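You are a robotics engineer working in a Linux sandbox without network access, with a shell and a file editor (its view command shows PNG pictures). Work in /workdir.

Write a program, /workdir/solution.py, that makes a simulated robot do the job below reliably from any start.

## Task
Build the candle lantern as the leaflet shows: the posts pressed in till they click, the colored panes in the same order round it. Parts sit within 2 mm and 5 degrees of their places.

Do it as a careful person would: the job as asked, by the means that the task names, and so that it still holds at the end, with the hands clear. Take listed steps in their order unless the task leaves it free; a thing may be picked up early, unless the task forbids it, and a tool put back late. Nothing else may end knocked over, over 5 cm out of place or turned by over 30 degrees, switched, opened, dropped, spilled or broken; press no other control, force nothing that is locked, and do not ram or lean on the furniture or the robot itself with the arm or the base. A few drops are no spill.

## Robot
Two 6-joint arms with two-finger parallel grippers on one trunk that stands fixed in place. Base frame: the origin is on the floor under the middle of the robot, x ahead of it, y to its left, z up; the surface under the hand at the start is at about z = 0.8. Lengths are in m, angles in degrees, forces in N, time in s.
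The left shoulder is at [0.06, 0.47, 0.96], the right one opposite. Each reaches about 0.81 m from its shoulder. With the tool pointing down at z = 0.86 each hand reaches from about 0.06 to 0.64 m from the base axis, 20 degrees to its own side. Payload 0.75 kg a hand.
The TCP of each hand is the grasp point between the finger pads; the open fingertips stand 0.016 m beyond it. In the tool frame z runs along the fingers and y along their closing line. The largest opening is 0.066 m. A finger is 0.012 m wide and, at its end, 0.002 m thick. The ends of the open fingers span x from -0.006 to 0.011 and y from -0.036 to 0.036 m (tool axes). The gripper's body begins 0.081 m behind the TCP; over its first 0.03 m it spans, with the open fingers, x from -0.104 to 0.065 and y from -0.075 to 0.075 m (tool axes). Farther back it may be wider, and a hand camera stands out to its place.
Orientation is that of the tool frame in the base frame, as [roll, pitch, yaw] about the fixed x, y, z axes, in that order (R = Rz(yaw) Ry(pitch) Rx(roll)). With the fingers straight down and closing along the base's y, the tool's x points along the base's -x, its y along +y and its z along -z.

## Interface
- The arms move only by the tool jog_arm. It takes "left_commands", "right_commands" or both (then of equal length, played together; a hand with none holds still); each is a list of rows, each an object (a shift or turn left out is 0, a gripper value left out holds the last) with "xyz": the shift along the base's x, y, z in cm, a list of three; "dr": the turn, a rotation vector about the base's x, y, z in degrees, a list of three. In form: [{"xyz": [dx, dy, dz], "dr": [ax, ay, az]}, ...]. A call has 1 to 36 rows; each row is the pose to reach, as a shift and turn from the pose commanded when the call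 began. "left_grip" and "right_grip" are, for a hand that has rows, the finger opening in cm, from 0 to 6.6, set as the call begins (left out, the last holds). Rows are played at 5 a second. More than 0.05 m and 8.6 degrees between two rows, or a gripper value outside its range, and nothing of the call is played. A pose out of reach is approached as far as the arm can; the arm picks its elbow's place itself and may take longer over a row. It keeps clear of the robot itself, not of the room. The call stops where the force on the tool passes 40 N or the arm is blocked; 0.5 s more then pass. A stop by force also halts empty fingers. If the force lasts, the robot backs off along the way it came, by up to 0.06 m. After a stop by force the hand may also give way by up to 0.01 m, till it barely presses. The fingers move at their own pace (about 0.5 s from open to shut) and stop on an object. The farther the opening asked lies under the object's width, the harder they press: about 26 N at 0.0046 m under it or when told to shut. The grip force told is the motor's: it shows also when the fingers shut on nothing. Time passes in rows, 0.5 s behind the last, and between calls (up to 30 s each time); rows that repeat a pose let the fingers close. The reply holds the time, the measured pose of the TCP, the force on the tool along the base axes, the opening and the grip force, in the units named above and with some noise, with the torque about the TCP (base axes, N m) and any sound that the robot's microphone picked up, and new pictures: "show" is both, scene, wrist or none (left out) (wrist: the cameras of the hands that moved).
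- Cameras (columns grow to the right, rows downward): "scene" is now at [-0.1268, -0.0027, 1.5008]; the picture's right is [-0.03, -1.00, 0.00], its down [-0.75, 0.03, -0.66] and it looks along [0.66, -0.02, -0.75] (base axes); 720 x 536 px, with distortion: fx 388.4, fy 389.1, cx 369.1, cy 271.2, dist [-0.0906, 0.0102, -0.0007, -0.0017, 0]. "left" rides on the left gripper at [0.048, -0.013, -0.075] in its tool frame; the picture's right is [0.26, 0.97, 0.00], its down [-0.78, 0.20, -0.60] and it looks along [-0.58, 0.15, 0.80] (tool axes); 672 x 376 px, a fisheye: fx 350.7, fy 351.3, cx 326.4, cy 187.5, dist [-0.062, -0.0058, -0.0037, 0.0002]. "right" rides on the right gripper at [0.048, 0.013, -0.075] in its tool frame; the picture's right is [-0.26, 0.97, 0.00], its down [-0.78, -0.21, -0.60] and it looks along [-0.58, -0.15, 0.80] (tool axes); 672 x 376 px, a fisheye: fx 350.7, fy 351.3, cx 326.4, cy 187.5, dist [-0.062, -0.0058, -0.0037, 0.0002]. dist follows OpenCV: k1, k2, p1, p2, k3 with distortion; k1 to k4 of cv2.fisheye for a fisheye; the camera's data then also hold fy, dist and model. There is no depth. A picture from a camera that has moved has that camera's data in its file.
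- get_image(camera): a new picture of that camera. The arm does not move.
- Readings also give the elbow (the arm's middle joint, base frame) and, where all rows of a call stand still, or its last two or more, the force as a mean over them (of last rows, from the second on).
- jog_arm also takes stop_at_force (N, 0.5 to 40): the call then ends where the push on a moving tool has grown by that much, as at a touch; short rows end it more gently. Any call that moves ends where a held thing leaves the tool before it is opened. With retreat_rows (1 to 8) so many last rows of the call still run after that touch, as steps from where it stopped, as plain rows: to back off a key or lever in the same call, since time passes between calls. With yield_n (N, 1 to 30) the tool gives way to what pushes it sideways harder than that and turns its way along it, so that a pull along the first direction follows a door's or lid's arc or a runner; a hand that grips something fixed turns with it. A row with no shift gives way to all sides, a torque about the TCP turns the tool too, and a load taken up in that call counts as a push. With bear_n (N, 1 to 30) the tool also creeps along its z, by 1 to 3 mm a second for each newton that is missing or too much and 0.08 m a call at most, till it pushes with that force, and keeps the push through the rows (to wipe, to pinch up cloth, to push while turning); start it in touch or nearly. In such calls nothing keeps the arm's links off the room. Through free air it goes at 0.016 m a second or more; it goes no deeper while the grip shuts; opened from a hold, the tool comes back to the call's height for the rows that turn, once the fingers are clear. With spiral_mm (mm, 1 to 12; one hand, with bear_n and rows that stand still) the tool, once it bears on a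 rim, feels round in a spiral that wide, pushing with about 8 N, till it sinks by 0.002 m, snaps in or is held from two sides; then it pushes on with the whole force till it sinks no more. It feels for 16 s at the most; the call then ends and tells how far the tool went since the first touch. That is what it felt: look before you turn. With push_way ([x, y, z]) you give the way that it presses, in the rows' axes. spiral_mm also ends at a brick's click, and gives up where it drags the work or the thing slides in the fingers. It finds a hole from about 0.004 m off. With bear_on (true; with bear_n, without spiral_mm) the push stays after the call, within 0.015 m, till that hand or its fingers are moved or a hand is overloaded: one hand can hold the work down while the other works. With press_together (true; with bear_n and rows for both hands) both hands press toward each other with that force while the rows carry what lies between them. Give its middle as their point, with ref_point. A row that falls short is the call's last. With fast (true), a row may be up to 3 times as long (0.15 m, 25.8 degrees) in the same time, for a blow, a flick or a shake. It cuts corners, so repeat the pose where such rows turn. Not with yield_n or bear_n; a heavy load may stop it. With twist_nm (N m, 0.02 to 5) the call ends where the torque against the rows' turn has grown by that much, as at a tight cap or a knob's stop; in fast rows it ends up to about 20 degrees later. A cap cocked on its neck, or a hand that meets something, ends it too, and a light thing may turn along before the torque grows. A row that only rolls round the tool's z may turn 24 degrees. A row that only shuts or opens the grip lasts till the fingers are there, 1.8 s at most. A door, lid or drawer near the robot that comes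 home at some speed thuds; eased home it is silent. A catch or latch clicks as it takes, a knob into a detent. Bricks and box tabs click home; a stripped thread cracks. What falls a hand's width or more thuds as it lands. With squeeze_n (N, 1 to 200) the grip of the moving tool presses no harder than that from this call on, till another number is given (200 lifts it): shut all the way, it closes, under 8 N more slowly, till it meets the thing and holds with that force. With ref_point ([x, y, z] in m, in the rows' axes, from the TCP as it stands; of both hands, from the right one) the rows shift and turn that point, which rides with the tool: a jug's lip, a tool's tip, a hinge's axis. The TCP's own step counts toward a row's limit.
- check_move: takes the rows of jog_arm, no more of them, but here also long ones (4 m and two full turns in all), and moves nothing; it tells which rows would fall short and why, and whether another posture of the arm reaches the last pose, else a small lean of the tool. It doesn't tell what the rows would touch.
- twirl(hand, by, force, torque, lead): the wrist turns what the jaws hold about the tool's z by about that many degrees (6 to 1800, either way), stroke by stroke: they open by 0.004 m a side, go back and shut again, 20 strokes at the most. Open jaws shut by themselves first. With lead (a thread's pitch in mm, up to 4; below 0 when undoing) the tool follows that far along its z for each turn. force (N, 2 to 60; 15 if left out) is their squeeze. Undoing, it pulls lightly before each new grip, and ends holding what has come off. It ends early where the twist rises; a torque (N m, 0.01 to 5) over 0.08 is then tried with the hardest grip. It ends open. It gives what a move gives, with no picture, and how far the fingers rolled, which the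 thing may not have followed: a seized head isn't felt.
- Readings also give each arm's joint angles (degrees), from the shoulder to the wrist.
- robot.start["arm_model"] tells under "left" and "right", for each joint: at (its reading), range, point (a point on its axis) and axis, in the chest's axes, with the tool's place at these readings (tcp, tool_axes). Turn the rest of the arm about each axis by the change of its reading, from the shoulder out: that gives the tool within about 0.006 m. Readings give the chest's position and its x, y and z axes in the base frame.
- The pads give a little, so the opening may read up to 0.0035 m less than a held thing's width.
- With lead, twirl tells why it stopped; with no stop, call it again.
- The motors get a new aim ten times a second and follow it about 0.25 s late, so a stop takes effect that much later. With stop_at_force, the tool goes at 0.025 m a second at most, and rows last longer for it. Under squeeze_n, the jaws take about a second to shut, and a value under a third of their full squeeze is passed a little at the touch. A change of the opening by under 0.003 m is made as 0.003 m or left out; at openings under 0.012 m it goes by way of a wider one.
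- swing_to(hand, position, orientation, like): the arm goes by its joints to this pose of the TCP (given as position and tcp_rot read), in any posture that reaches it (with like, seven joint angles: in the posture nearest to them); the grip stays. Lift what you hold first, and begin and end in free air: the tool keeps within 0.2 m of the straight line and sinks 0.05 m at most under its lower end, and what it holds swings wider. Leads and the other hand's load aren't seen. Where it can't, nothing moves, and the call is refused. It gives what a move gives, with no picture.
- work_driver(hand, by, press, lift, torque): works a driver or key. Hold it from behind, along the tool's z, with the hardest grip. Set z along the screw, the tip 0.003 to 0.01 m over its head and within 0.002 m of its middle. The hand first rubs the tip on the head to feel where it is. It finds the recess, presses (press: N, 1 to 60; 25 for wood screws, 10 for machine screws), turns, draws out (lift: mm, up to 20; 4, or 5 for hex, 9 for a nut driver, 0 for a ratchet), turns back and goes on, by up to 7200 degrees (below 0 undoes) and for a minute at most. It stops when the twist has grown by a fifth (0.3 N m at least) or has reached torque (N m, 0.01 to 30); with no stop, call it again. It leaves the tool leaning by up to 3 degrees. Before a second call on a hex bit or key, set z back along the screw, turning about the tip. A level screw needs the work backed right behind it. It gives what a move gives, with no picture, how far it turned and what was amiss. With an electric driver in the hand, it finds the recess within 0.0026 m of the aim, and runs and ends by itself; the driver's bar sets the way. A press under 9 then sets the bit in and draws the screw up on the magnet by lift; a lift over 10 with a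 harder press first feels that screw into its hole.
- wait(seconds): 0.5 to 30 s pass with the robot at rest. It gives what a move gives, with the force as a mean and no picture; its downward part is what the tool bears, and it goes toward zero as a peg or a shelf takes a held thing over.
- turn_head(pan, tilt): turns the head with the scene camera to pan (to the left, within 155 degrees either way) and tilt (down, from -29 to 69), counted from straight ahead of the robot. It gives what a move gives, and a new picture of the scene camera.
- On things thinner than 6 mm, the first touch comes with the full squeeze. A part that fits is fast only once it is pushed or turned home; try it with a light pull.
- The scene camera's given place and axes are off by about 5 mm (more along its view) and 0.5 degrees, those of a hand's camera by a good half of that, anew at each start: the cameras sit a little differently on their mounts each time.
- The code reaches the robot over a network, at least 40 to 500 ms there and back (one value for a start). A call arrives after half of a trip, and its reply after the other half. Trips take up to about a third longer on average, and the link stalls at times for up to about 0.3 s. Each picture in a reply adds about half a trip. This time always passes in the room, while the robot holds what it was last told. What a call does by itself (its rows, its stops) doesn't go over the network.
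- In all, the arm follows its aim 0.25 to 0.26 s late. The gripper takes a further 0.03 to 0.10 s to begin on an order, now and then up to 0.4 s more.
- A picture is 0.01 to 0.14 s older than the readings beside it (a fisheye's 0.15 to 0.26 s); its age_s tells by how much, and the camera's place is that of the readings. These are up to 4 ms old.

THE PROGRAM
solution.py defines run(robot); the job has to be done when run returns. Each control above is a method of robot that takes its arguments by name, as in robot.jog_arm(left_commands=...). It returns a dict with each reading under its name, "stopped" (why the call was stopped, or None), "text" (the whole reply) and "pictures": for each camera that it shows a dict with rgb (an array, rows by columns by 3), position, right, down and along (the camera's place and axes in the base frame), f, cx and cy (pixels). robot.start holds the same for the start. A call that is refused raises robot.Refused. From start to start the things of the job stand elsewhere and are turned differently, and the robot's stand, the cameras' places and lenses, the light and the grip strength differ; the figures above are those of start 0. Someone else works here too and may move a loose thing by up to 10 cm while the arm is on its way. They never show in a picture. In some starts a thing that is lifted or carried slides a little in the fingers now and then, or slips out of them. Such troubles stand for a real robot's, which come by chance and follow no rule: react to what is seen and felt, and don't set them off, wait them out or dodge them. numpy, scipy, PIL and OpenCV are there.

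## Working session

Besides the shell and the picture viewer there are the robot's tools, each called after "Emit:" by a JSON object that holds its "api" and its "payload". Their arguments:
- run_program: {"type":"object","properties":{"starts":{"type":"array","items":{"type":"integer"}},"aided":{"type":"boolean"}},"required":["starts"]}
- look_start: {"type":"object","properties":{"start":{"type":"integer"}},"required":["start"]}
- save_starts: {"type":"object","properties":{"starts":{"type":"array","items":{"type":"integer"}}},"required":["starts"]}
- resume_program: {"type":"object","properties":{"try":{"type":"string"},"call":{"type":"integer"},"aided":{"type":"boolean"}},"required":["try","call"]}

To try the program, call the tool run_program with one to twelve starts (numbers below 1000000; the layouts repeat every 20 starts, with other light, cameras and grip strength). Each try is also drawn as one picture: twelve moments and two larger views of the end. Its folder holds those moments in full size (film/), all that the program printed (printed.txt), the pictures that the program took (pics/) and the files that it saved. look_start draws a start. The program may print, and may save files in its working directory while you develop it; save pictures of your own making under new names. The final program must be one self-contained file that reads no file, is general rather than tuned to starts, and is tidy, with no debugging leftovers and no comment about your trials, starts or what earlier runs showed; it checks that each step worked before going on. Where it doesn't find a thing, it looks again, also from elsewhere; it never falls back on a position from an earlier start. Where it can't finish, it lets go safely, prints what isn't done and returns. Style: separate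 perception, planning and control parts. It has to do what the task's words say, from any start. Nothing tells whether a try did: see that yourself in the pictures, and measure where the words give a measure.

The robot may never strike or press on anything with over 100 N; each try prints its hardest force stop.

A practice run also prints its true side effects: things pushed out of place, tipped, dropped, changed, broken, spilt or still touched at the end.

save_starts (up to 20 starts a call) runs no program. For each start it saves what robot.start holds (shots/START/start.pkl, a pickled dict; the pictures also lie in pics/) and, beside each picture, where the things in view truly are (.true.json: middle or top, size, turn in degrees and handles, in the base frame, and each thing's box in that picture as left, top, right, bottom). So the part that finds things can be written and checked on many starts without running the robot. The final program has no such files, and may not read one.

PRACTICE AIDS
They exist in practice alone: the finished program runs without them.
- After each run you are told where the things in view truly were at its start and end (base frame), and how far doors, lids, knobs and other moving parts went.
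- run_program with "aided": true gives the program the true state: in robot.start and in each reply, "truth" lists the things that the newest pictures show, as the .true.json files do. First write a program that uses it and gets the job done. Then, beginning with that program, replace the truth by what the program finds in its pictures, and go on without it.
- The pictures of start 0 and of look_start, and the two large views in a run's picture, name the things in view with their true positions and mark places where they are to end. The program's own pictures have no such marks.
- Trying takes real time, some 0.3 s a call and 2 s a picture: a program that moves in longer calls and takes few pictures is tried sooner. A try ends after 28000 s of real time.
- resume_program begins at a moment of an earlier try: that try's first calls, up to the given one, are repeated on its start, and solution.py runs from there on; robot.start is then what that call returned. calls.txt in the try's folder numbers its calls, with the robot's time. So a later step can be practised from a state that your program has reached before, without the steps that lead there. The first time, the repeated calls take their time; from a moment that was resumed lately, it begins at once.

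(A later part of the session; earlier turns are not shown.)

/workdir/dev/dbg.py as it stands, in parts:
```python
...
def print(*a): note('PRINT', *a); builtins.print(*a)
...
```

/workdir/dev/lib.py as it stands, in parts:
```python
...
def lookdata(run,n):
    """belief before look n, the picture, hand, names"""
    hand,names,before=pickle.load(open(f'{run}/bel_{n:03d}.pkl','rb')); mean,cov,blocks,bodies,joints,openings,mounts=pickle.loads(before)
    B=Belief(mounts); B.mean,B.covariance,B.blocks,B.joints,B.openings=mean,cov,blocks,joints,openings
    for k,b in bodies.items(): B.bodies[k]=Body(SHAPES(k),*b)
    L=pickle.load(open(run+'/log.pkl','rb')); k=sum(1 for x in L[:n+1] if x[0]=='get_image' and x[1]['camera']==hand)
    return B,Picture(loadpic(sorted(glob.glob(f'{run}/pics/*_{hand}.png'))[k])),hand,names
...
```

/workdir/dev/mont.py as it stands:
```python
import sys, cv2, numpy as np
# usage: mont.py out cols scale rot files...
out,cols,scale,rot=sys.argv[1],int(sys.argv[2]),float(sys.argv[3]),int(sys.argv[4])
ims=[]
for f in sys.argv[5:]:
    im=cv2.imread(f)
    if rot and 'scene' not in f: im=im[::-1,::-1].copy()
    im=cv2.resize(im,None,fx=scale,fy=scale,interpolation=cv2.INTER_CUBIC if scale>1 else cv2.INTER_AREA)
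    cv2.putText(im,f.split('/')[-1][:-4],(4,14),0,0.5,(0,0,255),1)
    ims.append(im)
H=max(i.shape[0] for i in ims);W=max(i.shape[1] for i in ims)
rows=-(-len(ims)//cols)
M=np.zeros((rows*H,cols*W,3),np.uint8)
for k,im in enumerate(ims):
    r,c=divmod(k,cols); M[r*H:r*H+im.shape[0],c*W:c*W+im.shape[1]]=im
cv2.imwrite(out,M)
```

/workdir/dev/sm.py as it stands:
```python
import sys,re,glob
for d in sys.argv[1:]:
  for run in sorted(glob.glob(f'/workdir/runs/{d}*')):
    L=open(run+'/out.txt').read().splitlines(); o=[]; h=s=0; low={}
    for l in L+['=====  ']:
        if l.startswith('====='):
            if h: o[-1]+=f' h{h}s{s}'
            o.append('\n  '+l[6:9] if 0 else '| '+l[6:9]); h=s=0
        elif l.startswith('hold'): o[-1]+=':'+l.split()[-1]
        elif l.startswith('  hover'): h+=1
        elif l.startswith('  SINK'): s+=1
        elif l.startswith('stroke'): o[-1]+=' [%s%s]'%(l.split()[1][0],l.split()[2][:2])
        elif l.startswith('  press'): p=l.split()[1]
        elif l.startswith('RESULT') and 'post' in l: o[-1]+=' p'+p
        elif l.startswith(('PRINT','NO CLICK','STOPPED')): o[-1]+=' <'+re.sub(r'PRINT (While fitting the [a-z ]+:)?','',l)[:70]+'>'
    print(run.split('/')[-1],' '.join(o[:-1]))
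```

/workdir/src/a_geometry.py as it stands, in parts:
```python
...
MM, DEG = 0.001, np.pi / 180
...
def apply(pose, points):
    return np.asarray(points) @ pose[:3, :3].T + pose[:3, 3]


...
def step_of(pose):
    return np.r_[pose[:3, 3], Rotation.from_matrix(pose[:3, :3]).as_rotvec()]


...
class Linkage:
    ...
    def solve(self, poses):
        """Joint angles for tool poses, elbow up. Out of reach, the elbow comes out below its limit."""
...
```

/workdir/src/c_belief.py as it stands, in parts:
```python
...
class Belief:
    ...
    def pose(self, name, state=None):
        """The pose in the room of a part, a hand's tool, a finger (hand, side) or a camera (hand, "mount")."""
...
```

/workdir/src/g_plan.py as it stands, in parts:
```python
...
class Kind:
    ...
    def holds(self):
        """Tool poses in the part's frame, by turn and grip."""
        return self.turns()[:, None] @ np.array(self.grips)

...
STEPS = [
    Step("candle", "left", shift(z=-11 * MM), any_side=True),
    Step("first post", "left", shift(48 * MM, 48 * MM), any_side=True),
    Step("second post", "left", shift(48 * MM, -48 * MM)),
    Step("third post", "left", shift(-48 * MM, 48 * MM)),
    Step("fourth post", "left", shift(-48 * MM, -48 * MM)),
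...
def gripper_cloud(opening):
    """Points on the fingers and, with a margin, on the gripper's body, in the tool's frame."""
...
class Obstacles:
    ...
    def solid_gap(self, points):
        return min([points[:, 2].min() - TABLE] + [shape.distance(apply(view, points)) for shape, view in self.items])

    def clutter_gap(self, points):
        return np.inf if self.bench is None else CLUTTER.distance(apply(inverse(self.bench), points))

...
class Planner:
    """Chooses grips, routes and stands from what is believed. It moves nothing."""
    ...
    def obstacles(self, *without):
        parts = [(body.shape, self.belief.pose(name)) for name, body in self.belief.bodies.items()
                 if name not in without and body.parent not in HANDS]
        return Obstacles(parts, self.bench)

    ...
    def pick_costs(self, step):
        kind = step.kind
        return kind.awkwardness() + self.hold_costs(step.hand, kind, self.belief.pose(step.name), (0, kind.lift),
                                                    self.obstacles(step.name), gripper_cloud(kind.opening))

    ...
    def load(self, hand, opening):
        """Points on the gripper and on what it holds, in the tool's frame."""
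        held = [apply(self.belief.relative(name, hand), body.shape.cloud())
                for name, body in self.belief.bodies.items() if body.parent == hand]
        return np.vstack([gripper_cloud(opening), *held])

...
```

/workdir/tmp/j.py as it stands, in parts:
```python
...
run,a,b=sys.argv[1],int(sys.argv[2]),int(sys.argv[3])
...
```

Emit:
{"api": "run_program", "payload": {"starts": [35,38,21,30], "aided": true}}

```text
start 35: the program ran to its end; ended at 800 s after 401 calls; force stops 0; side effects: none; picture: runs/023_start35/film.png
truly, at the start (base frame, m): lantern plinth middle [0.424, 0.091, 0.809], turned -33.0 degrees; votive candle middle [0.379, 0.397, 0.832], turned -40.0 degrees; blue pane middle [0.389, -0.29, 0.857], turned -93.0 degrees; pink pane middle [0.489, -0.295, 0.857], turned -93.0 degrees; yellow pane middle [0.339, -0.287, 0.857], turned -93.0 degrees; green pane middle [0.439, -0.292, 0.857], turned -93.0 degrees; lantern top middle [0.459, -0.097, 0.836], turned -107.0 degrees; grooved post middle [0.454, 0.484, 0.87], turned -90.0 degrees; grooved post middle [0.454, 0.414, 0.87], turned -90.0 degrees; grooved post middle [0.454, 0.344, 0.87], turned -90.0 degrees; grooved post middle [0.455, 0.274, 0.87], turned -90.0 degrees; pane board middle [0.417, -0.226, 0.81], turned -93.0 degrees; post board middle [0.399, 0.379, 0.81], turned -90.0 degrees; self-inking stamp middle [0.6, 0.22, 0.835], turned -90.0 degrees; rubber stamp middle [0.6, 0.3, 0.834], turned -90.0 degrees; open ink pad middle [0.605, 0.11, 0.807], turned -90.0 degrees
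truly, at the end (base frame, m): lantern plinth middle [0.381, 0.049, 0.809], turned 12.0 degrees; blue pane middle [0.429, 0.059, 0.867], turned -78.0 degrees; pink pane middle [0.371, 0.096, 0.867], turned -168.0 degrees; yellow pane middle [0.392, 0.002, 0.867], turned 12.0 degrees; green pane middle [0.335, 0.04, 0.867], turned -78.0 degrees; lantern top middle [0.381, 0.05, 0.947], turned -78.0 degrees; grooved post middle [0.438, 0.012, 0.869], turned -78.0 degrees; grooved post middle [0.344, -0.008, 0.869], turned 12.0 degrees; grooved post middle [0.418, 0.106, 0.869], turned -168.0 degrees; grooved post middle [0.325, 0.086, 0.869], turned 12.0 degrees; post board middle [0.399, 0.379, 0.81], turned -90.0 degrees; gift tag middle [0.62, 0.535, 0.8], turned -95.0 degrees; gift tag middle [0.63, 0.615, 0.8], turned -84.0 degrees; paper creaser middle [0.624, 0.465, 0.803], turned -86.0 degrees
END 800.0 left []

start 38: the program ran to its end; ended at 1148 s after 663 calls; force stops 0; side effects: lantern pink is still touched; picture: runs/023_start38/film.png
truly, at the start (base frame, m): lantern plinth middle [0.352, 0.117, 0.809], turned -155.0 degrees; votive candle middle [0.281, 0.25, 0.832], turned 76.0 degrees; blue pane middle [0.338, -0.25, 0.857], turned -88.0 degrees; pink pane middle [0.438, -0.247, 0.857], turned -88.0 degrees; yellow pane middle [0.288, -0.251, 0.857], turned -88.0 degrees; green pane middle [0.388, -0.249, 0.857], turned -88.0 degrees; lantern top middle [0.396, -0.111, 0.836], turned -107.0 degrees; grooved post middle [0.431, 0.487, 0.87], turned -89.0 degrees; grooved post middle [0.432, 0.417, 0.87], turned -89.0 degrees; grooved post middle [0.433, 0.347, 0.87], turned -89.0 degrees; grooved post middle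 [0.434, 0.277, 0.87], turned -89.0 degrees; pane board middle [0.361, -0.184, 0.81], turned -88.0 degrees; leaflet middle [0.608, -0.14, 0.933], turned -90.0 degrees; post board middle [0.378, 0.381, 0.81], turned -89.0 degrees; self-inking stamp middle [0.55, 0.27, 0.835], turned -90.0 degrees; open ink pad middle [0.555, 0.16, 0.807], turned -90.0 degrees
truly, at the end (base frame, m): lantern plinth middle [0.302, 0.071, 0.809], turned -168.0 degrees; votive candle middle [0.301, 0.073, 0.831], turned 87.0 degrees; blue pane middle [0.338, -0.25, 0.857], turned -88.0 degrees; pink pane middle [0.272, -0.595, 1.045], turned -1.0 degrees; yellow pane middle [0.288, -0.251, 0.857], turned -88.0 degrees; green pane middle [0.388, -0.249, 0.857], turned -88.0 degrees; lantern top middle [0.413, -0.128, 0.836], turned -97.0 degrees; grooved post middle [0.265, 0.015, 0.869], turned -77.0 degrees; grooved post middle [0.245, 0.109, 0.869], turned -78.0 degrees; grooved post middle [0.359, 0.034, 0.869], turned 102.0 degrees; grooved post middle [0.339, 0.128, 0.869], turned -79.0 degrees; post board middle [0.377, 0.382, 0.81], turned -89.0 degrees; gift tag middle [0.57, 0.585, 0.8], turned -95.0 degrees; paper creaser middle [0.574, 0.515, 0.803], turned -86.0 degrees; rubber stamp middle [0.55, 0.43, 0.834], turned -90.0 degrees; gift tag middle [0.58, 0.665, 0.8], turned -84.0 degrees
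While fitting the pink pane: the pink pane does not go in.
While fitting the pink pane: the pink pane is not in the hand.
While fitting the pink pane: the pink pane is not in the hand.
While fitting the pink pane: the pink pane is not in the hand.
While fitting the pink pane: the pink pane is not in the hand.
END 1147.6 left ['pink pane', 'blue pane', 'green pane', 'yellow pane', 'top']

start 21: the program ran to its end; ended at 931 s after 440 calls; force stops 0; side effects: none; picture: runs/023_start21/film.png
truly, at the start (base frame, m): lantern plinth middle [0.459, 0.122, 0.809], turned 3.0 degrees; votive candle middle [0.468, 0.259, 0.828], turned -130.0 degrees; blue pane middle [0.416, -0.214, 0.857], turned -89.0 degrees; pink pane middle [0.516, -0.212, 0.857], turned -89.0 degrees; yellow pane middle [0.366, -0.215, 0.857], turned -89.0 degrees; green pane middle [0.466, -0.213, 0.857], turned -89.0 degrees; lantern top middle [0.426, -0.046, 0.836], turned -163.0 degrees; grooved post middle [0.467, 0.541, 0.87], turned -87.0 degrees; grooved post middle [0.471, 0.471, 0.87], turned -87.0 degrees; grooved post middle [0.475, 0.401, 0.87], turned -87.0 degrees; grooved post middle [0.479, 0.331, 0.87], turned -87.0 degrees; pane board middle [0.44, -0.148, 0.81], turned -89.0 degrees; self-inking stamp middle [0.6, 0.27, 0.835], turned -90.0 degrees; post board middle [0.418, 0.433, 0.81], turned -87.0 degrees; leaflet middle [0.658, -0.14, 0.933], turned -90.0 degrees; open ink pad middle [0.605, 0.16, 0.807], turned -90.0 degrees
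truly, at the end (base frame, m): lantern plinth middle [0.402, 0.09, 0.809], turned -171.0 degrees; blue pane middle [0.45, 0.097, 0.867], turned 99.0 degrees; yellow pane middle [0.41, 0.043, 0.867], turned -171.0 degrees; green pane middle [0.355, 0.084, 0.867], turned -81.0 degrees; lantern top middle [0.403, 0.09, 0.947], turned -81.0 degrees; grooved post middle [0.348, 0.13, 0.869], turned 98.0 degrees; grooved post middle [0.363, 0.036, 0.869], turned -171.0 degrees; grooved post middle [0.457, 0.051, 0.869], turned -172.0 degrees; post board middle [0.417, 0.433, 0.81], turned -87.0 degrees; gift tag middle [0.62, 0.585, 0.8], turned -95.0 degrees; rubber stamp middle [0.6, 0.43, 0.834], turned -90.0 degrees; paper creaser middle [0.624, 0.515, 0.803], turned -86.0 degrees; gift tag middle [0.63, 0.665, 0.8], turned -84.0 degrees
truly, parts that move: calculator two key slides from 0 (shut) to 2 (open) mm: -0 at the start, -0 to -0 on the way, -0 at the end; calculator zero key slides from 0 (shut) to 2 (open) mm: -0 at the start, -0 to -0 on the way, -0 at the end; calculator equals key slides from 0 (shut) to 2 (open) mm: -0 at the start, -0 to -0 on the way, -0 at the end
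END 930.9 left []

start 30: the program ran to its end; ended at 1072 s after 561 calls; force stops 0; side effects: none; picture: runs/023_start30/film.png
truly, at the start (base frame, m): lantern plinth middle [0.491, 0.028, 0.809], turned 167.0 degrees; votive candle middle [0.645, 0.41, 0.831], turned -149.0 degrees; blue pane middle [0.506, -0.367, 0.857], turned -92.0 degrees; pink pane middle [0.606, -0.371, 0.857], turned -92.0 degrees; yellow pane middle [0.456, -0.365, 0.857], turned -92.0 degrees; green pane middle [0.556, -0.369, 0.857], turned -92.0 degrees; lantern top middle [0.526, -0.169, 0.836], turned -104.0 degrees; grooved post middle [0.585, 0.415, 0.87], turned -90.0 degrees; grooved post middle [0.585, 0.345, 0.87], turned -90.0 degrees; grooved post middle [0.585, 0.275, 0.87], turned -90.0 degrees; grooved post middle [0.585, 0.205, 0.87], turned -90.0 degrees; pane board middle [0.533, -0.303, 0.81], turned -92.0 degrees
truly, at the end (base frame, m): lantern plinth middle [0.494, -0.026, 0.809], turned 176.0 degrees; blue pane middle [0.49, -0.074, 0.867], turned -4.0 degrees; pink pane middle [0.542, -0.029, 0.867], turned -94.0 degrees; yellow pane middle [0.446, -0.022, 0.867], turned -94.0 degrees; green pane middle [0.498, 0.022, 0.867], turned -5.0 degrees; lantern top middle [0.495, -0.026, 0.947], turned 176.0 degrees; grooved post middle [0.538, -0.077, 0.869], turned -94.0 degrees; grooved post middle [0.443, -0.07, 0.869], turned 86.0 degrees; grooved post middle [0.545, 0.018, 0.869], turned -94.0 degrees; grooved post middle [0.449, 0.025, 0.869], turned -6.0 degrees
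truly, parts that move: calculator two key slides from 0 (shut) to 2 (open) mm: -0 at the start, -0 to -0 on the way, -0 at the end; calculator zero key slides from 0 (shut) to 2 (open) mm: -0 at the start, -0 to -0 on the way, -0 at the end
While fitting the blue pane: the blue pane is not in the hand.
END 1071.8 left []
```

```bash
cd /workdir && python3 dev/sm.py 023; awk '/===== pink/{f=1} f' runs/023_start38/out.txt | cut -c1-210 | head -90
```

```text
023_start21 | can:0 h3s1 | fir:0 p8 h3s1 | sec:0 p8 h6s1 | thi:0 p20 h2s1 | fou:12 p12 h5s1 | pin [lth]:35 h6s1 | blu:35 h4s1 | gre [lse]:35 h2s1 | yel:35 h4s1 | top:45 <END 930.9 left []> h3s1
023_start30 | can [lpl]:7 h2s1 | fir:12 p16 h5s1 | sec:12 p20 h8s1 | thi:0 p8 h11s2 | fou [lth]:0 p8 h13s4 | pin [lth]:25 h4s1 | blu:25 < the blue pane is not in the hand.> h3s1 | blu h2s1 | gre:35 h6s1 | yel [rpi]:15 h4s1 | top:25 <END 1071.8 left []> h2s1
023_start35 | can:7 h2s1 | fir:0 p8 h3s2 | sec:0 p16 h2s1 | thi:0 p20 h2s1 | fou:12 p12 h3s1 | pin [lth]:43 h2s1 | blu:43 h6s1 | gre:15 h5s1 | yel:15 h3s1 | top:25 <END 800.0 left []> h2s1
023_start38 | can:0 h2s1 | fir:0 p8 h3s2 | sec:0 p8 h4s1 | thi:0 p12 h5s2 | fou:0 p16 h2s1 | pin [rfo]:43 < the pink pane does not go in.> h90s0 | pin < the pink pane is not in the hand.> h6s1 | pin < the pink pane is not in the hand.> h3s1 | pin < the pink pane is not in the hand.> h2s1 | pin < the pink pane is not in the hand.> <END 1147.6 left ['pink pane', 'blue pane', 'green pane', 'yellow pane'> h2s1
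===== pink pane
view right cam [-0.08 -0.12  0.18] tilt 10
  look 203 right plinth:505/0.92 post mat:90/0.68 pane mat:38/0.74
view right cam [-0.2  -0.06  0.17] tilt 20
  look 205 right plinth:498/0.95 post mat:84/0.87 pane mat:99/0.97
stroke right fourth post [-3.  0. 62.] mm [  0.  -0. 180.] deg [356.51 112.8  818.22] mm [  0.3  -0.  115. ] deg [345.05  52.44 818.  ] mm [  0.   0. 100.] deg
  look 208 right plinth:306/0.87
  look 210 right plinth:374/0.83
reach fourth post [-1.42  0.59  3.41] mm [-0.2 -0.3 -0.2] deg
gripped #212 t391 F [0.3, 1.8, 0.5] w 0.0151 
slid #213 t393 F [-1.6, -3.8, -0.4] w 0.0151 
[343.58  53.88 818.  ] mm [  0.    0.  100.2] deg
slid more #215 t396 F [1.2, 1.2, 0.2] w 0.0151 
[343.58  53.78 818.  ] mm [  0.    0.  100.2] deg
view right cam [-0.07 -0.09  0.2 ] tilt 0
  look 220 right plinth:460/0.94 post mat:79/0.72 pane mat:67/0.94
slid to [343.54  52.75 818.35] mm [  0.2   0.1 100.2] deg goal [345.05  52.44 818.  ] mm [  0.   0. 100.] deg
hold pink pane [25.81 -0.   88.05] mm [ 66.   -0.  167.5] deg tilt 43
  look 223 right pink pane:102/0.89 green pane:112/0.95 blue pane:84/0.96
  look 225 right pink pane:106/0.85 green pane:103/0.90 blue pane:94/0.98
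reach pink pane [ 0.19 -0.96  1.25] mm [ 0.3 -0.4  0.2] deg
gripped #227 t428 F [2.5, 1.0, 0.7] w 0.0019 
  look 229 right pink pane:95/0.95
held [ 4.87  0.1  -0.35] mm [-0.1 -1.9 -0.2] deg
view left cam [-0.18  0.03  0.15] tilt 20
  look 234 left plinth:422/0.96 pink pane:0/0.00
  look 236 left plinth:423/0.95 pink pane:0/0.00
  look 237 right pink pane:96/0.98 plinth:0/0.00
  look 239 left plinth:418/0.95 pink pane:0/0.00
  look 240 right pink pane:96/0.95 plinth:0/0.00
  hover [[18.72, 426.35, 33.38], [-86.32, 342.49, 33.44]] side 315.69 dq [ 35.42   5.12  -5.21  -6.32 -47.42 -50.21]
  look 242 left plinth:420/0.94 pink pane:0/0.00
  look 243 right pink pane:95/0.99 plinth:0/0.00
  hover [[-27.16, 274.62, 40.56], [-98.83, 197.25, 75.26]] side 230.23 dq [ 28.18   8.52   3.77 -19.19 -32.76 -45.28]
  look 245 left plinth:426/0.93 pink pane:0/0.00
  look 246 right pink pane:96/0.96 plinth:0/0.00
  hover [[-19.98, 224.57, 11.88], [-78.17, 153.77, 52.01]] side 181.50 dq [ 24.67  14.44 -11.11 -22.61 -17.97 -45.22]
  look 248 left plinth:427/0.96 pink pane:0/0.00
  look 249 right pink pane:97/0.98 plinth:0/0.00
  hover [[-19.95, 198.96, -0.42], [-73.68, 131.92, 42.71]] side 168.25 dq [ 23.53  15.47 -15.1  -24.13 -11.8  -45.55]
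  look 251 left plinth:424/0.94 pink pane:0/0.00
  look 252 right pink pane:95/0.98 plinth:0/0.00
  hover [[-21.88, 182.59, -9.01], [-72.43, 118.3, 35.78]] side 163.37 dq [ 22.91  16.1  -17.96 -24.82  -7.14 -45.62]
  look 254 left plinth:415/0.94 pink pane:0/0.00
  look 255 right pink pane:96/0.98 plinth:0/0.00
  hover [[-22.59, 170.84, -15.02], [-71.7, 108.32, 31.09]] side 160.63 dq [ 22.47  16.24 -19.43 -25.42  -4.27 -46.09]
  look 257 left plinth:422/0.95 pink pane:0/0.00
  look 258 right pink pane:97/0.99 plinth:0/0.00
  hover [[-24.76, 163.84, -21.89], [-72.63, 102.46, 24.74]] side 161.85 dq [ 22.25  16.28 -21.   -25.5   -1.64 -46.43]
  look 260 left plinth:422/0.95 pink pane:0/0.00
  look 261 right pink pane:96/1.00 plinth:0/0.00
  hover [[-26.78, 160.47, -24.34], [-74.28, 99.73, 22.83]] side 164.10 dq [ 22.35  16.38 -21.79 -25.7   -0.21 -46.65]
  look 263 left plinth:420/0.93 pink pane:0/0.00
  look 264 right pink pane:96/1.00 plinth:0/0.00
  hover [[-28.05, 156.25, -26.99], [-75.29, 96.14, 20.76]] side 165.57 dq [ 22.31  16.44 -22.53 -25.9    1.17 -47.09]
  look 266 left plinth:414/0.95 pink pane:0/0.00
  look 267 right pink pane:96/1.00 plinth:0/0.00
  hover [[-29.96, 153.19, -30.82], [-77.07, 93.4, 17.24]] side 167.79 dq [ 22.32  16.15 -22.9  -25.97   2.23 -47.42]
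  look 269 left plinth:410/0.95 pink pane:2/0.00
  look 270 right pink pane:95/1.00 plinth:0/0.00
  hover [[-30.74, 150.67, -35.46], [-77.74, 91.44, 13.18]] side 169.90 dq [ 22.41  16.23 -23.97 -26.26   3.75 -47.73]
  look 272 left plinth:414/0.95 pink pane:4/0.00
  look 273 right pink pane:95/1.00 plinth:0/0.00
  hover [[-32.62, 149.92, -36.25], [-79.68, 90.81, 12.61]] side 172.75 dq [ 22.53  16.24 -24.24 -26.26   4.36 -48.04]
  look 275 left plinth:412/0.94 pink pane:5/0.00
  look 276 right pink pane:96/1.00 plinth:0/0.00
  hover [[-32.89, 148.99, -38.79], [-80.22, 90.05, 10.47]] side 174.36 dq [ 22.63  16.06 -24.41 -26.47   5.   -48.28]
  look 278 left plinth:415/0.95 pink pane:5/0.00
  look 279 right pink pane:96/1.00 plinth:0/0.00
  hover [[-33.96, 148.88, -40.55], [-81.11, 90.14, 8.82]] side 176.85 dq [ 22.71  16.27 -25.19 -26.41   5.91 -48.48]
  look 281 left plinth:412/0.96 pink pane:6/0.00
  look 282 right pink pane:97/1.00 plinth:0/0.00
  hover [[-35.46, 150.13, -42.62], [-83.11, 91.15, 6.85]] side 180.26 dq [ 22.91  16.16 -25.43 -26.39   6.23 -48.88]
  look 284 left plinth:409/0.94 pink pane:5/0.00
  look 285 right pink pane:97/1.00 plinth:0/0.00
  hover [[-36.08, 150.29, -42.23], [-84.1, 91.41, 7.63]] side 181.50 dq [ 23.1   16.2  -25.38 -26.66   6.28 -48.97]
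  look 287 left plinth:409/0.94 pink pane:7/0.00
  look 288 right pink pane:98/0.97 plinth:0/0.00
  hover [[-38.2, 148.97, -40.66], [-85.92, 90.55, 9.52]] side 184.12 dq [ 23.2   16.45 -25.63 -26.71   6.98 -49.15]
  look 290 left plinth:414/0.96 pink pane:6/0.00
  look 291 right pink pane:98/0.97 plinth:0/0.00
  hover [[-40.02, 150.6, -41.59], [-87.82, 92.0, 8.42]] side 187.53 dq [ 23.33  16.47 -25.9  -26.48   7.32 -49.38]
  look 293 left plinth:416/0.95 pink pane:6/0.00
  look 294 right pink pane:97/0.96 plinth:0/0.00
  hover [[-40.29, 150.64, -42.48], [-88.33, 92.21, 7.92]] side 189.27 dq [ 23.45  16.87 -26.78 -26.65   7.92 -49.76]
  look 296 left plinth:419/0.95 pink pane:6/0.00
  look 297 right pink pane:97/0.97 plinth:0/0.00
  hover [[-40.04, 150.89, -43.41], [-87.91, 92.84, 7.29]] side 190.87 dq [ 23.54  17.35 -27.81 -26.76   8.87 -49.91]
  look 299 left plinth:414/0.93 pink pane:3/0.00
  look 300 right pink pane:95/0.98 plinth:0/0.00
```

```bash
cd /workdir && cat tmp/j.py; python3 tmp/j.py runs/023_start38 228 239 2>&1 | cut -c1-220 | tail -60; python3 - <<'EOF'
import pickle
L=pickle.load(open('/workdir/runs/023_start38/log.pkl','rb'))
for i in range(228,239):
    n,k,r=L[i]; print(i,n,[(a,len(b)) if a.endswith('commands') else (a,b) for a,b in k.items()],r.get('time_s'),[ (a,r[a]) for a in r if not a.startswith(('left_','right_','chest','head','time','text','truth','pict'))], r.get('right_position'))
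EOF
```

```text
exec(open('/workdir/dev/lib.py').read())
run,a,b=sys.argv[1],int(sys.argv[2]),int(sys.argv[3])
L=pickle.load(open(run+'/log.pkl','rb'))
for h in HANDS:
  for i,C,r in commands(L,h):
    if a<=i<=b: print(i,h[0],'cmd',C[-1]/DEG,'q',Linkage(h).solve(rtool(r,h))/DEG,'F',r[h+'_contact_force'], 'tcp',np.array(r[h+'_position'])*1000)
for n in range(a,b):
    if glob.glob(f'{run}/bel_{n:03d}.pkl'):
        B,pic,h,names=lookdata(run,n); print(n,'plinth',step_of(B.pose('plinth'))*[1e3,1e3,1e3,1/DEG,1/DEG,1/DEG], [ (k,step_of(B.relative(k,h)@DOWN)*[1e3,1e3,1e3,1/DEG,1/DEG,1/DEG]) for k in B.children(h)])
232 l cmd [ 72.3   -2.59  99.52 -19.55  73.65  60.8 ] q [ 72.03  -2.32 100.5  -19.12  74.16  60.37] F [-1.7, 4.8, -1.8] tcp [ 235.   134.7 1031.8]
233 l cmd [ 72.06  -3.29  99.99 -19.37  73.8   60.45] q [ 72.05  -2.26 100.44 -19.21  74.12  60.42] F [0.3, -2.2, -0.9] tcp [ 235.3  134.3 1031.9]
228 r cmd [ 44.56  41.32  61.44 -28.01 108.39 133.76] q [ 44.45  42.45  62.43 -27.83 107.93 133.8 ] F [0.6, 0.5, -1.3] tcp [ 432.  -229.5  917. ]
230 r cmd [ 77.25  43.16  35.01 -38.37  81.57  69.17] q [ 44.33  39.25  44.81 -33.84 125.36 120.31] F [-3.9, -4.5, -2.8] tcp [ 433.6 -232.  1038.7]
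231 r cmd [ 77.49  43.86  34.54 -38.19  81.72  68.82] q [ 44.74  39.27  44.73 -34.1  125.45 120.3 ] F [0.0, -0.1, 1.4] tcp [ 432.2 -229.8 1039.3]
235 r cmd [ 77.53  43.4   37.03 -38.47  80.29  70.24] q [ 42.31  39.47  46.58 -32.99 125.52 122.93] F [7.5, 6.1, 1.6] tcp [ 437.5 -246.2 1029.9]
238 r cmd [ 77.78  42.39  41.82 -38.87  77.51  72.91] q [ 42.12  37.96  46.89 -31.97 125.4  123.09] F [6.9, 6.1, 0.5] tcp [ 435.1 -247.2 1038.4]
229 plinth [343.43  52.7  818.44   0.03   0.16  10.21] [('pink pane', array([ 42.12,   0.  ,  80.6 ,  66.67,   0.  , 167.2 ]))]
234 plinth [343.43  52.7  818.44   0.03   0.16  10.21] []
236 plinth [343.1   52.9  818.53   0.03   0.13  10.17] []
237 plinth [342.93  53.03 818.56   0.03   0.11  10.14] [('pink pane', array([  44.97,   -0.1 ,   78.92,  -68.71,   -0.12, -166.15]))]
228 jog_arm [('right_commands', 8)] 429.9 [('stopped', None), ("right joints allow a turn about the tool's z of", [40.0, -300.0])] [0.432, -0.2295, 0.917]
229 get_image [('camera', 'right')] None [('stopped', None), ('taken', '')] None
230 jog_arm [('right_commands', 36)] 432.2 [('stopped', None), ('right hand out of reach, approached as far as the arm can', 'row 6 (row 6: joint 5 at its end (1 is at the shoulder); short by 0.024 m and 0.0 degrees)'), ("right joints allow a turn about the tool's z of", [50.0, -290.0])] [0.4336, -0.232, 1.0387]
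231 jog_arm [('right_commands', 1)] 433.0 [('stopped', None), ("right joints allow a turn about the tool's z of", [50.0, -290.0])] [0.4322, -0.2298, 1.0393]
232 jog_arm [('left_commands', 36), ('left_grip', 6.6)] 441.1 [('stopped', None), ("left joints allow a turn about the tool's z of", [230.0, -110.0])] [0.432, -0.2297, 1.0369]
233 jog_arm [('left_commands', 5), ('left_grip', 6.6)] 442.7 [('stopped', None), ("left joints allow a turn about the tool's z of", [230.0, -110.0])] [0.432, -0.2296, 1.0368]
234 get_image [('camera', 'left')] None [('stopped', None), ('taken', '')] None
235 jog_arm [('right_commands', 29)] 444.2 [('stopped', None), ('right hand out of reach, approached as far as the arm can', 'row 1 (row 1: joint 5 at its end (1 is at the shoulder); short by 0.008 m and 3.0 degrees)'), ("right joints allow a turn about the tool's z of", [50.0, -290.0])] [0.4375, -0.2462, 1.0299]
236 get_image [('camera', 'left')] None [('stopped', None), ('taken', '')] None
237 get_image [('camera', 'right')] None [('stopped', None), ('taken', '')] None
238 jog_arm [('right_commands', 6)] 445.7 [('stopped', None), ('right hand out of reach, approached as far as the arm can', 'row 1 (row 1: joint 5 at its end (1 is at the shoulder); short by 0.011 m and 2.0 degrees)'), ("right joints allow a turn about the tool's z of", [50.0, -290.0])] [0.4351, -0.2472, 1.0384]
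```

```bash
cd /workdir && awk '/===== pink/{f=1} f' runs/023_start30/out.txt | cut -c1-200 | sed -n 18,150p
```

```text
hold pink pane [-12.28   0.    88.27] mm [  0. -25.   0.] deg tilt 25
  look 328 right pink pane:114/0.96 green pane:66/0.98 blue pane:78/0.97
  look 330 right pink pane:131/0.95 green pane:83/0.98 blue pane:94/0.98
reach pink pane [0.34 1.69 0.12] mm [-0.2 -0.2 -0. ] deg
gripped #332 t611 F [-7.0, -0.1, 0.2] w 0.0018 
  look 334 right pink pane:113/0.88
held [ 0.38 -0.37 -0.11] mm [-0.1  0.5 -0.1] deg
view left cam [-0.01  0.3   0.18] tilt 30
  look 337 left plinth:314/0.94 pink pane:74/0.93
  look 339 left plinth:316/0.94 pink pane:71/0.99
  look 340 right pink pane:115/0.89 plinth:123/0.91
  look 342 left plinth:314/0.95 pink pane:72/0.94
  look 343 right pink pane:115/0.85 plinth:147/0.94
  hover [[-0.44, 0.2, 5.97], [-0.44, 0.04, 6.79]] side 0.50 dq [-0.05  0.16 -0.79  0.    0.56  0.  ]
  look 345 left plinth:307/0.93 pink pane:70/0.91
  look 346 right pink pane:113/0.85 plinth:151/0.91
  hover [[1.04, -1.5, 4.22], [1.03, -2.19, 5.33]] side 1.84 dq [-0.22  0.06 -0.19  0.84 -0.19 -0.36]
  look 348 left plinth:305/0.93 pink pane:69/0.99
  look 349 right pink pane:115/0.82 plinth:124/0.81
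  hover [[2.07, 1.07, 0.46], [2.07, 1.45, 0.66]] side 1.93 dq [ 0.14 -0.69  0.8   0.   -0.03  0.57]
  look 351 left plinth:311/0.94 pink pane:68/0.96
  look 352 right pink pane:113/0.88 plinth:146/0.88
  hover [[-0.09, 0.36, -0.27], [-0.09, 0.24, 0.05]] side 0.21 dq [-0.02 -0.26 -0.09  0.    0.16  0.  ]
  SINK [0. 0.] [[-0.22, -1.27, -6.78], [-0.22, -1.1, -6.86]] F [-5.9 -7.7 -1.8] free -0.5 q [ 52.5   43.68  37.41 -23.88  89.12  64.84]
  look 354 left plinth:308/0.94 pink pane:65/0.95
  look 355 right pink pane:114/0.87 plinth:187/0.84
  seen [[-0.34, -1.09, -6.44], [-0.34, -0.95, -6.51]]
  look 357 left plinth:281/0.96 pink pane:13/0.85
  look 358 right pink pane:14/0.93 plinth:439/0.86
lowered #358 t653 F [3.0, 4.1, 1.2] w 0.0018 
[[5.34, -0.22, -98.66], [5.21, -0.88, -94.03]] release 0.0
  look 362 left plinth:286/0.97 pink pane:16/0.81
RESULT pink pane Sighting(points=16, match=0.8125) [-0.    0.28 -1.56] mm [-0.5  0.   0. ] deg ('true', [0.493, -0.069, 0.867], 163.0, 0, ('rel', [-47.8, -1.0, -0.0]))
===== blue pane
hold blue pane [-12.28   0.    88.27] mm [  0. -25.   0.] deg tilt 25
  look 365 right blue pane:109/0.91 green pane:133/0.67 yellow pane:64/1.00
  look 367 right blue pane:130/0.95 green pane:114/0.73 yellow pane:82/1.00
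reach blue pane [0.33 0.5  0.97] mm [-0.1  0.  -0.1] deg
gripped #369 t683 F [2.3, -0.4, 0.3] w 0.0018 
  look 371 right blue pane:115/0.93
held [-0.08 -0.2   1.8 ] mm [-0.1 -0.3 -0.4] deg
view left cam [-0.26  0.03  0.16] tilt 30
  look 375 left plinth:317/0.97 blue pane:111/0.97
  look 377 left plinth:297/0.95 blue pane:107/0.83
  look 378 right blue pane:112/0.94 plinth:237/0.95
  look 380 left plinth:283/0.95 blue pane:105/0.92
  look 381 right blue pane:114/0.95 plinth:275/0.92
  hover [[1.25, -0.35, 8.73], [1.25, -0.18, 9.0]] side 0.09 dq [-0.01 -0.22  0.35  0.   -0.04  0.  ]
  look 383 left plinth:269/0.97 blue pane:106/0.95
  look 384 right blue pane:115/0.98 plinth:263/0.92
  hover [[-0.18, 1.25, 3.21], [-0.18, 1.31, 3.05]] side 1.00 dq [-0.09 -0.   -0.12  0.   -0.04  0.  ]
  look 386 left plinth:272/0.95 blue pane:105/0.92
  look 387 right blue pane:115/0.97 plinth:292/0.92
  hover [[0.45, 0.33, 3.7], [0.45, 0.26, 3.75]] side 0.38 dq [-0.03 -0.06  0.25  0.   -0.16  0.  ]
  SINK [0. 0.] [[0.21, 0.27, -8.61], [0.2, -0.34, -9.02]] F [1.4 1.7 2.7] free 1.6 q [ 45.03  35.89  51.88  11.93  69.99 -31.86]
  look 389 left plinth:264/0.96 blue pane:95/0.94
  look 390 right blue pane:111/0.89 plinth:334/0.91
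  seen [[0.25, 0.34, -8.68], [0.25, -0.23, -9.08]]
  look 392 left plinth:236/0.96 blue pane:26/1.00
  look 393 right blue pane:9/0.00 plinth:416/0.73
  look 394 right blue pane:9/0.00 plinth:366/0.80
PRINT While fitting the blue pane: the blue pane is not in the hand.
===== blue pane
survey {'post mat': '[542.39 313.94 808.  ] mm [0. 0. 1.] deg', 'pane mat': '[ 549.83 -305.6   808.  ] mm [ 0.  0. -2.] deg', 'plinth': '[517.82 -22.41 818.  ] mm [  0.   0. -17.] deg', 'top': '[ 539.
view right cam [-0.12 -0.09  0.21] tilt 10
  look 404 right plinth:289/0.79 post mat:91/0.81 pane mat:48/0.96
view right cam [-0.15 -0.    0.17] tilt 10
  look 406 right plinth:368/0.92 post mat:88/1.00 pane mat:92/0.82
view left cam [-0.23  0.12  0.16] tilt 30
  look 410 left plinth:294/0.94 blue pane:109/0.94
  look 412 left plinth:289/0.97 blue pane:108/0.98
  look 413 right blue pane:111/0.96 plinth:260/0.94
  look 415 left plinth:273/0.93 blue pane:104/0.98
  look 416 right blue pane:112/0.96 plinth:257/0.96
  hover [[1.34, 1.03, 5.72], [1.34, 1.78, 5.27]] side 1.77 dq [-0.16 -0.67  0.61  0.   -0.31  0.  ]
  look 418 left plinth:276/0.95 blue pane:103/0.94
  look 419 right blue pane:112/0.96 plinth:281/0.89
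  hover [[-0.29, 0.41, 3.21], [-0.29, 0.63, 3.15]] side 0.32 dq [-0.03  0.24 -0.58  0.    0.37  0.  ]
  SINK [0. 0.] [[0.59, 0.55, -5.93], [0.59, 0.44, -5.86]] F [ 9.  10.   2.6] free 2.9 q [ 45.74  37.99  46.91   9.8   74.96 -30.59]
  look 421 left plinth:267/0.94 blue pane:95/0.92
  look 422 right blue pane:109/0.93 plinth:292/0.92
  seen [[0.51, 0.91, -5.9], [0.51, 0.73, -5.83]]
  look 424 left plinth:252/0.97 blue pane:28/1.00
  look 425 right blue pane:15/0.93 plinth:377/0.83
lowered #425 t808 F [-2.8, -2.1, -0.4] w 0.0018 
[[0.85, -0.26, -99.83], [0.84, 0.05, -99.2]] release 0.0
  look 429 left plinth:292/0.98 blue pane:36/1.00
RESULT blue pane Sighting(points=36, match=1.0) [ 0.   -0.08  0.6 ] mm [ 0.2 -0.   0.2] deg ('true', [0.461, -0.009, 0.867], -107.0, 0, ('rel', [0.2, 47.1, -0.0]))
===== green pane
hold green pane [-17.54   0.    89.72] mm [  0. -35.   0.] deg tilt 35
  look 433 right green pane:106/0.90 yellow pane:77/0.97
  look 435 right green pane:117/0.86 yellow pane:104/0.96
reach green pane [ 0.51 -1.81 -0.86] mm [-0.1 -0.2  0.1] deg
gripped #437 t838 F [2.1, -0.1, -0.2] w 0.0018 
  look 439 right green pane:112/0.95
held [ 5.58 -0.27  0.71] mm [-0.4 -1.5 -0.1] deg
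view left cam [-0.24  0.1   0.16] tilt 30
  look 443 left plinth:187/0.96 green pane:84/0.94
  look 445 left plinth:193/0.97 green pane:83/0.94
  look 446 right green pane:112/0.98 plinth:74/0.93
  look 448 left plinth:189/0.95 green pane:82/0.95
  look 449 right green pane:112/0.91 plinth:69/0.84
  hover [[2.67, 0.22, 9.17], [2.66, 0.05, 10.12]] side 1.81 dq [-0.11 -0.48  0.91  0.   -0.2  -0.5 ]
  look 451 left plinth:192/0.97 green pane:81/0.91
  look 452 right green pane:112/0.97 plinth:105/0.84
  hover [[0.73, -1.05, 2.62], [0.73, -1.65, 2.93]] side 1.12 dq [ 0.09 -0.52  0.71  0.   -0.2  -0.53]
  look 454 left plinth:182/0.97 green pane:82/0.95
  look 455 right green pane:112/0.98 plinth:80/0.97
  hover [[0.55, 1.33, 1.6], [0.55, 0.99, 1.83]] side 1.48 dq [-0.08 -0.21  0.19  0.   -0.12 -0.53]
  look 457 left plinth:186/0.97 green pane:82/0.94
  look 458 right green pane:112/0.98 plinth:94/0.95
  hover [[-1.07, -0.76, 4.98], [-1.07, -0.87, 5.54]] side 1.54 dq [ 0.13  0.24 -0.03  0.   -0.12  0.  ]
  look 460 left plinth:185/0.96 green pane:81/0.95
  look 461 right green pane:113/0.97 plinth:68/0.91
  hover [[-0.67, 1.87, 2.47], [-0.67, 1.53, 3.03]] side 1.25 dq [-0.06  0.34 -0.63  0.    0.21 -0.46]
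  look 463 left plinth:187/0.94 green pane:82/0.93
  look 464 right green pane:113/0.97 plinth:77/0.95
  hover [[-0.64, 1.36, 2.03], [-0.64, 1.35, 2.75]] side 0.96 dq [-0.08  0.55 -1.12  0.    0.61  0.  ]
  SINK [0. 0.] [[-1.12, 1.38, -8.11], [-1.12, 1.49, -8.19]] F [-5.  -2.9 -0.3] free 1.9 q [ 33.65  41.5   44.36  23.51  67.44 -45.45]
  look 466 left plinth:180/0.96 green pane:74/0.93
  look 467 right green pane:109/0.93 plinth:127/0.98
  seen [[-0.93, 1.3, -8.36], [-0.93, 1.33, -8.43]]
  look 469 left plinth:157/0.97 green pane:33/0.97
  look 470 right green pane:24/0.92 plinth:215/0.85
lowered #470 t884 F [-0.1, 0.9, 0.5] w 0.0018 
[[-0.32, -0.31, -84.64], [-0.32, -0.17, -84.78]] release 0.014
  look 474 left plinth:200/0.97 green pane:18/0.78
RESULT green pane Sighting(points=18, match=0.7777777777777778) [ 0.    0.22 -1.26] mm [-0.4 -0.  -0. ] deg ('true', [0.553, -0.036, 0.867], -107.0, 0, ('rel', [1.0, -47.8, -0.0]))
===== yellow pane
stroke right pink pane [-12.28   0.    88.27] mm [  0. -25.   0.] deg [503.74 -24.65 818.28] mm [-0.   0.1 72.9] deg [488.15 -28.04 818.  ] mm [  0.    0.  177.9] deg
  look 478 right plinth:248/0.90 pink pane:44/0.98
  look 480 right plinth:346/0.88 pink pane:56/0.96
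reach pink pane [ 1.29 -1.48  2.79] mm [0.4 0.1 0.2] deg
```

```bash
cd /workdir && R=runs/023_start30; python3 dev/mont.py tmp/m.png 2 0.62 0 $R/ov_351_left.jpg $R/ov_357_left.jpg $R/ov_362_left.jpg $R/ov_392_left.jpg $R/ov_474_left.jpg $(ls $R/ov_*_left.jpg | tail -3 | head -1); ls $R | head -20
```

```text
bel_007.pkl
bel_009.pkl
bel_011.pkl
bel_013.pkl
bel_016.pkl
bel_018.pkl
bel_028.pkl
bel_030.pkl
bel_032.pkl
bel_036.pkl
bel_039.pkl
bel_041.pkl
bel_042.pkl
bel_044.pkl
bel_045.pkl
bel_047.pkl
bel_048.pkl
bel_050.pkl
bel_051.pkl
bel_053.pkl
```

View /workdir/tmp/m.png

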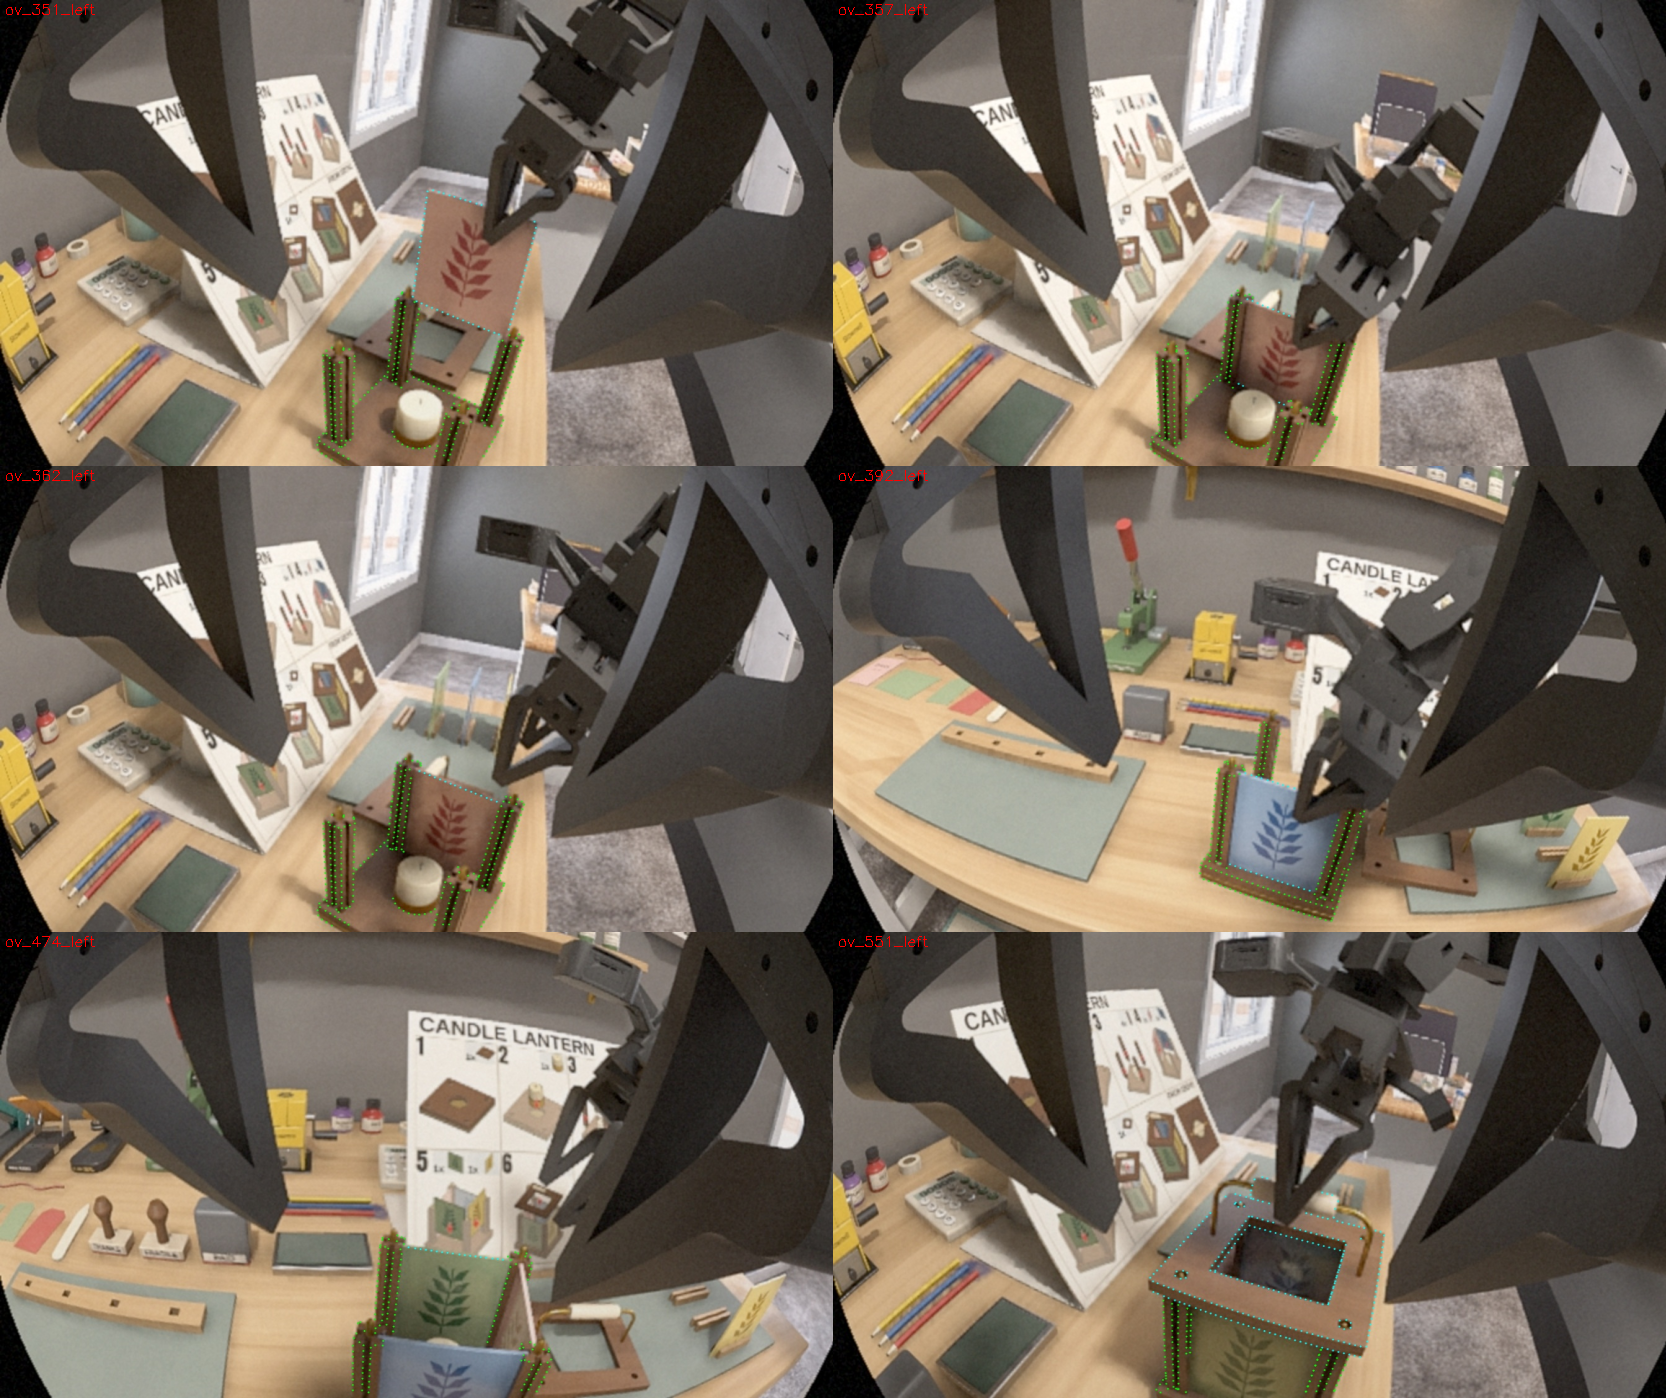

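```bash
cd /workdir && cat > tmp/q.py <<'EOF'
exec(open('/workdir/dev/lib.py').read())
B,pic,h,names=lookdata('runs/023_start38',223); P=Planner(B)
step=STEPS[5]; k=step.kind
print(step_of(B.pose(step.name))/[MM,MM,MM,DEG,DEG,DEG])
print(P.pick_costs(step))
T=B.pose(step.name)@k.holds()
print(B.linkages['right'].solve(T)/DEG)
ob=P.obstacles(step.name); cl=gripper_cloud(k.opening)
print([[round(ob.solid_gap(apply(t,cl))/MM,1) for t in r] for r in T],[[round(ob.clutter_gap(apply(t,cl))/MM,1) for t in r] for r in T])
EOF
python3 tmp/q.py
```

```text
[ 449.88 -260.57  808.      0.      0.     92.  ]
[[0.63 1.8  2.63 3.72 4.2 ]
 [0.63 1.58 2.39 3.43 3.88]]
[[[  26.24   20.81   93.84    0.     65.35  -65.76]
  [  20.37   18.42   98.9    16.66   58.95  -79.8 ]
  [  15.99   17.85  102.07   29.17   57.27  -91.42]
  [  11.08   18.28  104.96   41.71   58.35 -104.03]
  [   6.82   19.8   106.98   50.94   61.07 -114.22]]

 [[  30.18   23.42   89.63   -0.     66.95  118.18]
  [  35.18   28.16   82.99  -12.82   77.51  126.91]
  [  38.39   32.42   77.76  -19.95   85.56  130.72]
  [  41.56   37.87   71.29  -26.33   94.37  133.08]
  [  44.04   43.4    64.95  -31.15  101.73  133.95]]]
[[np.float64(24.1), np.float64(23.7), np.float64(22.1), np.float64(22.0), np.float64(25.2)], [np.float64(24.1), np.float64(23.7), np.float64(22.1), np.float64(21.3), np.float64(23.7)]] [[np.float64(3.7), np.float64(-3.6), np.float64(-3.8), np.float64(-4.2), np.float64(-4.3)], [np.float64(3.7), np.float64(-1.4), np.float64(-1.4), np.float64(-1.2), np.float64(-1.1)]]
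```

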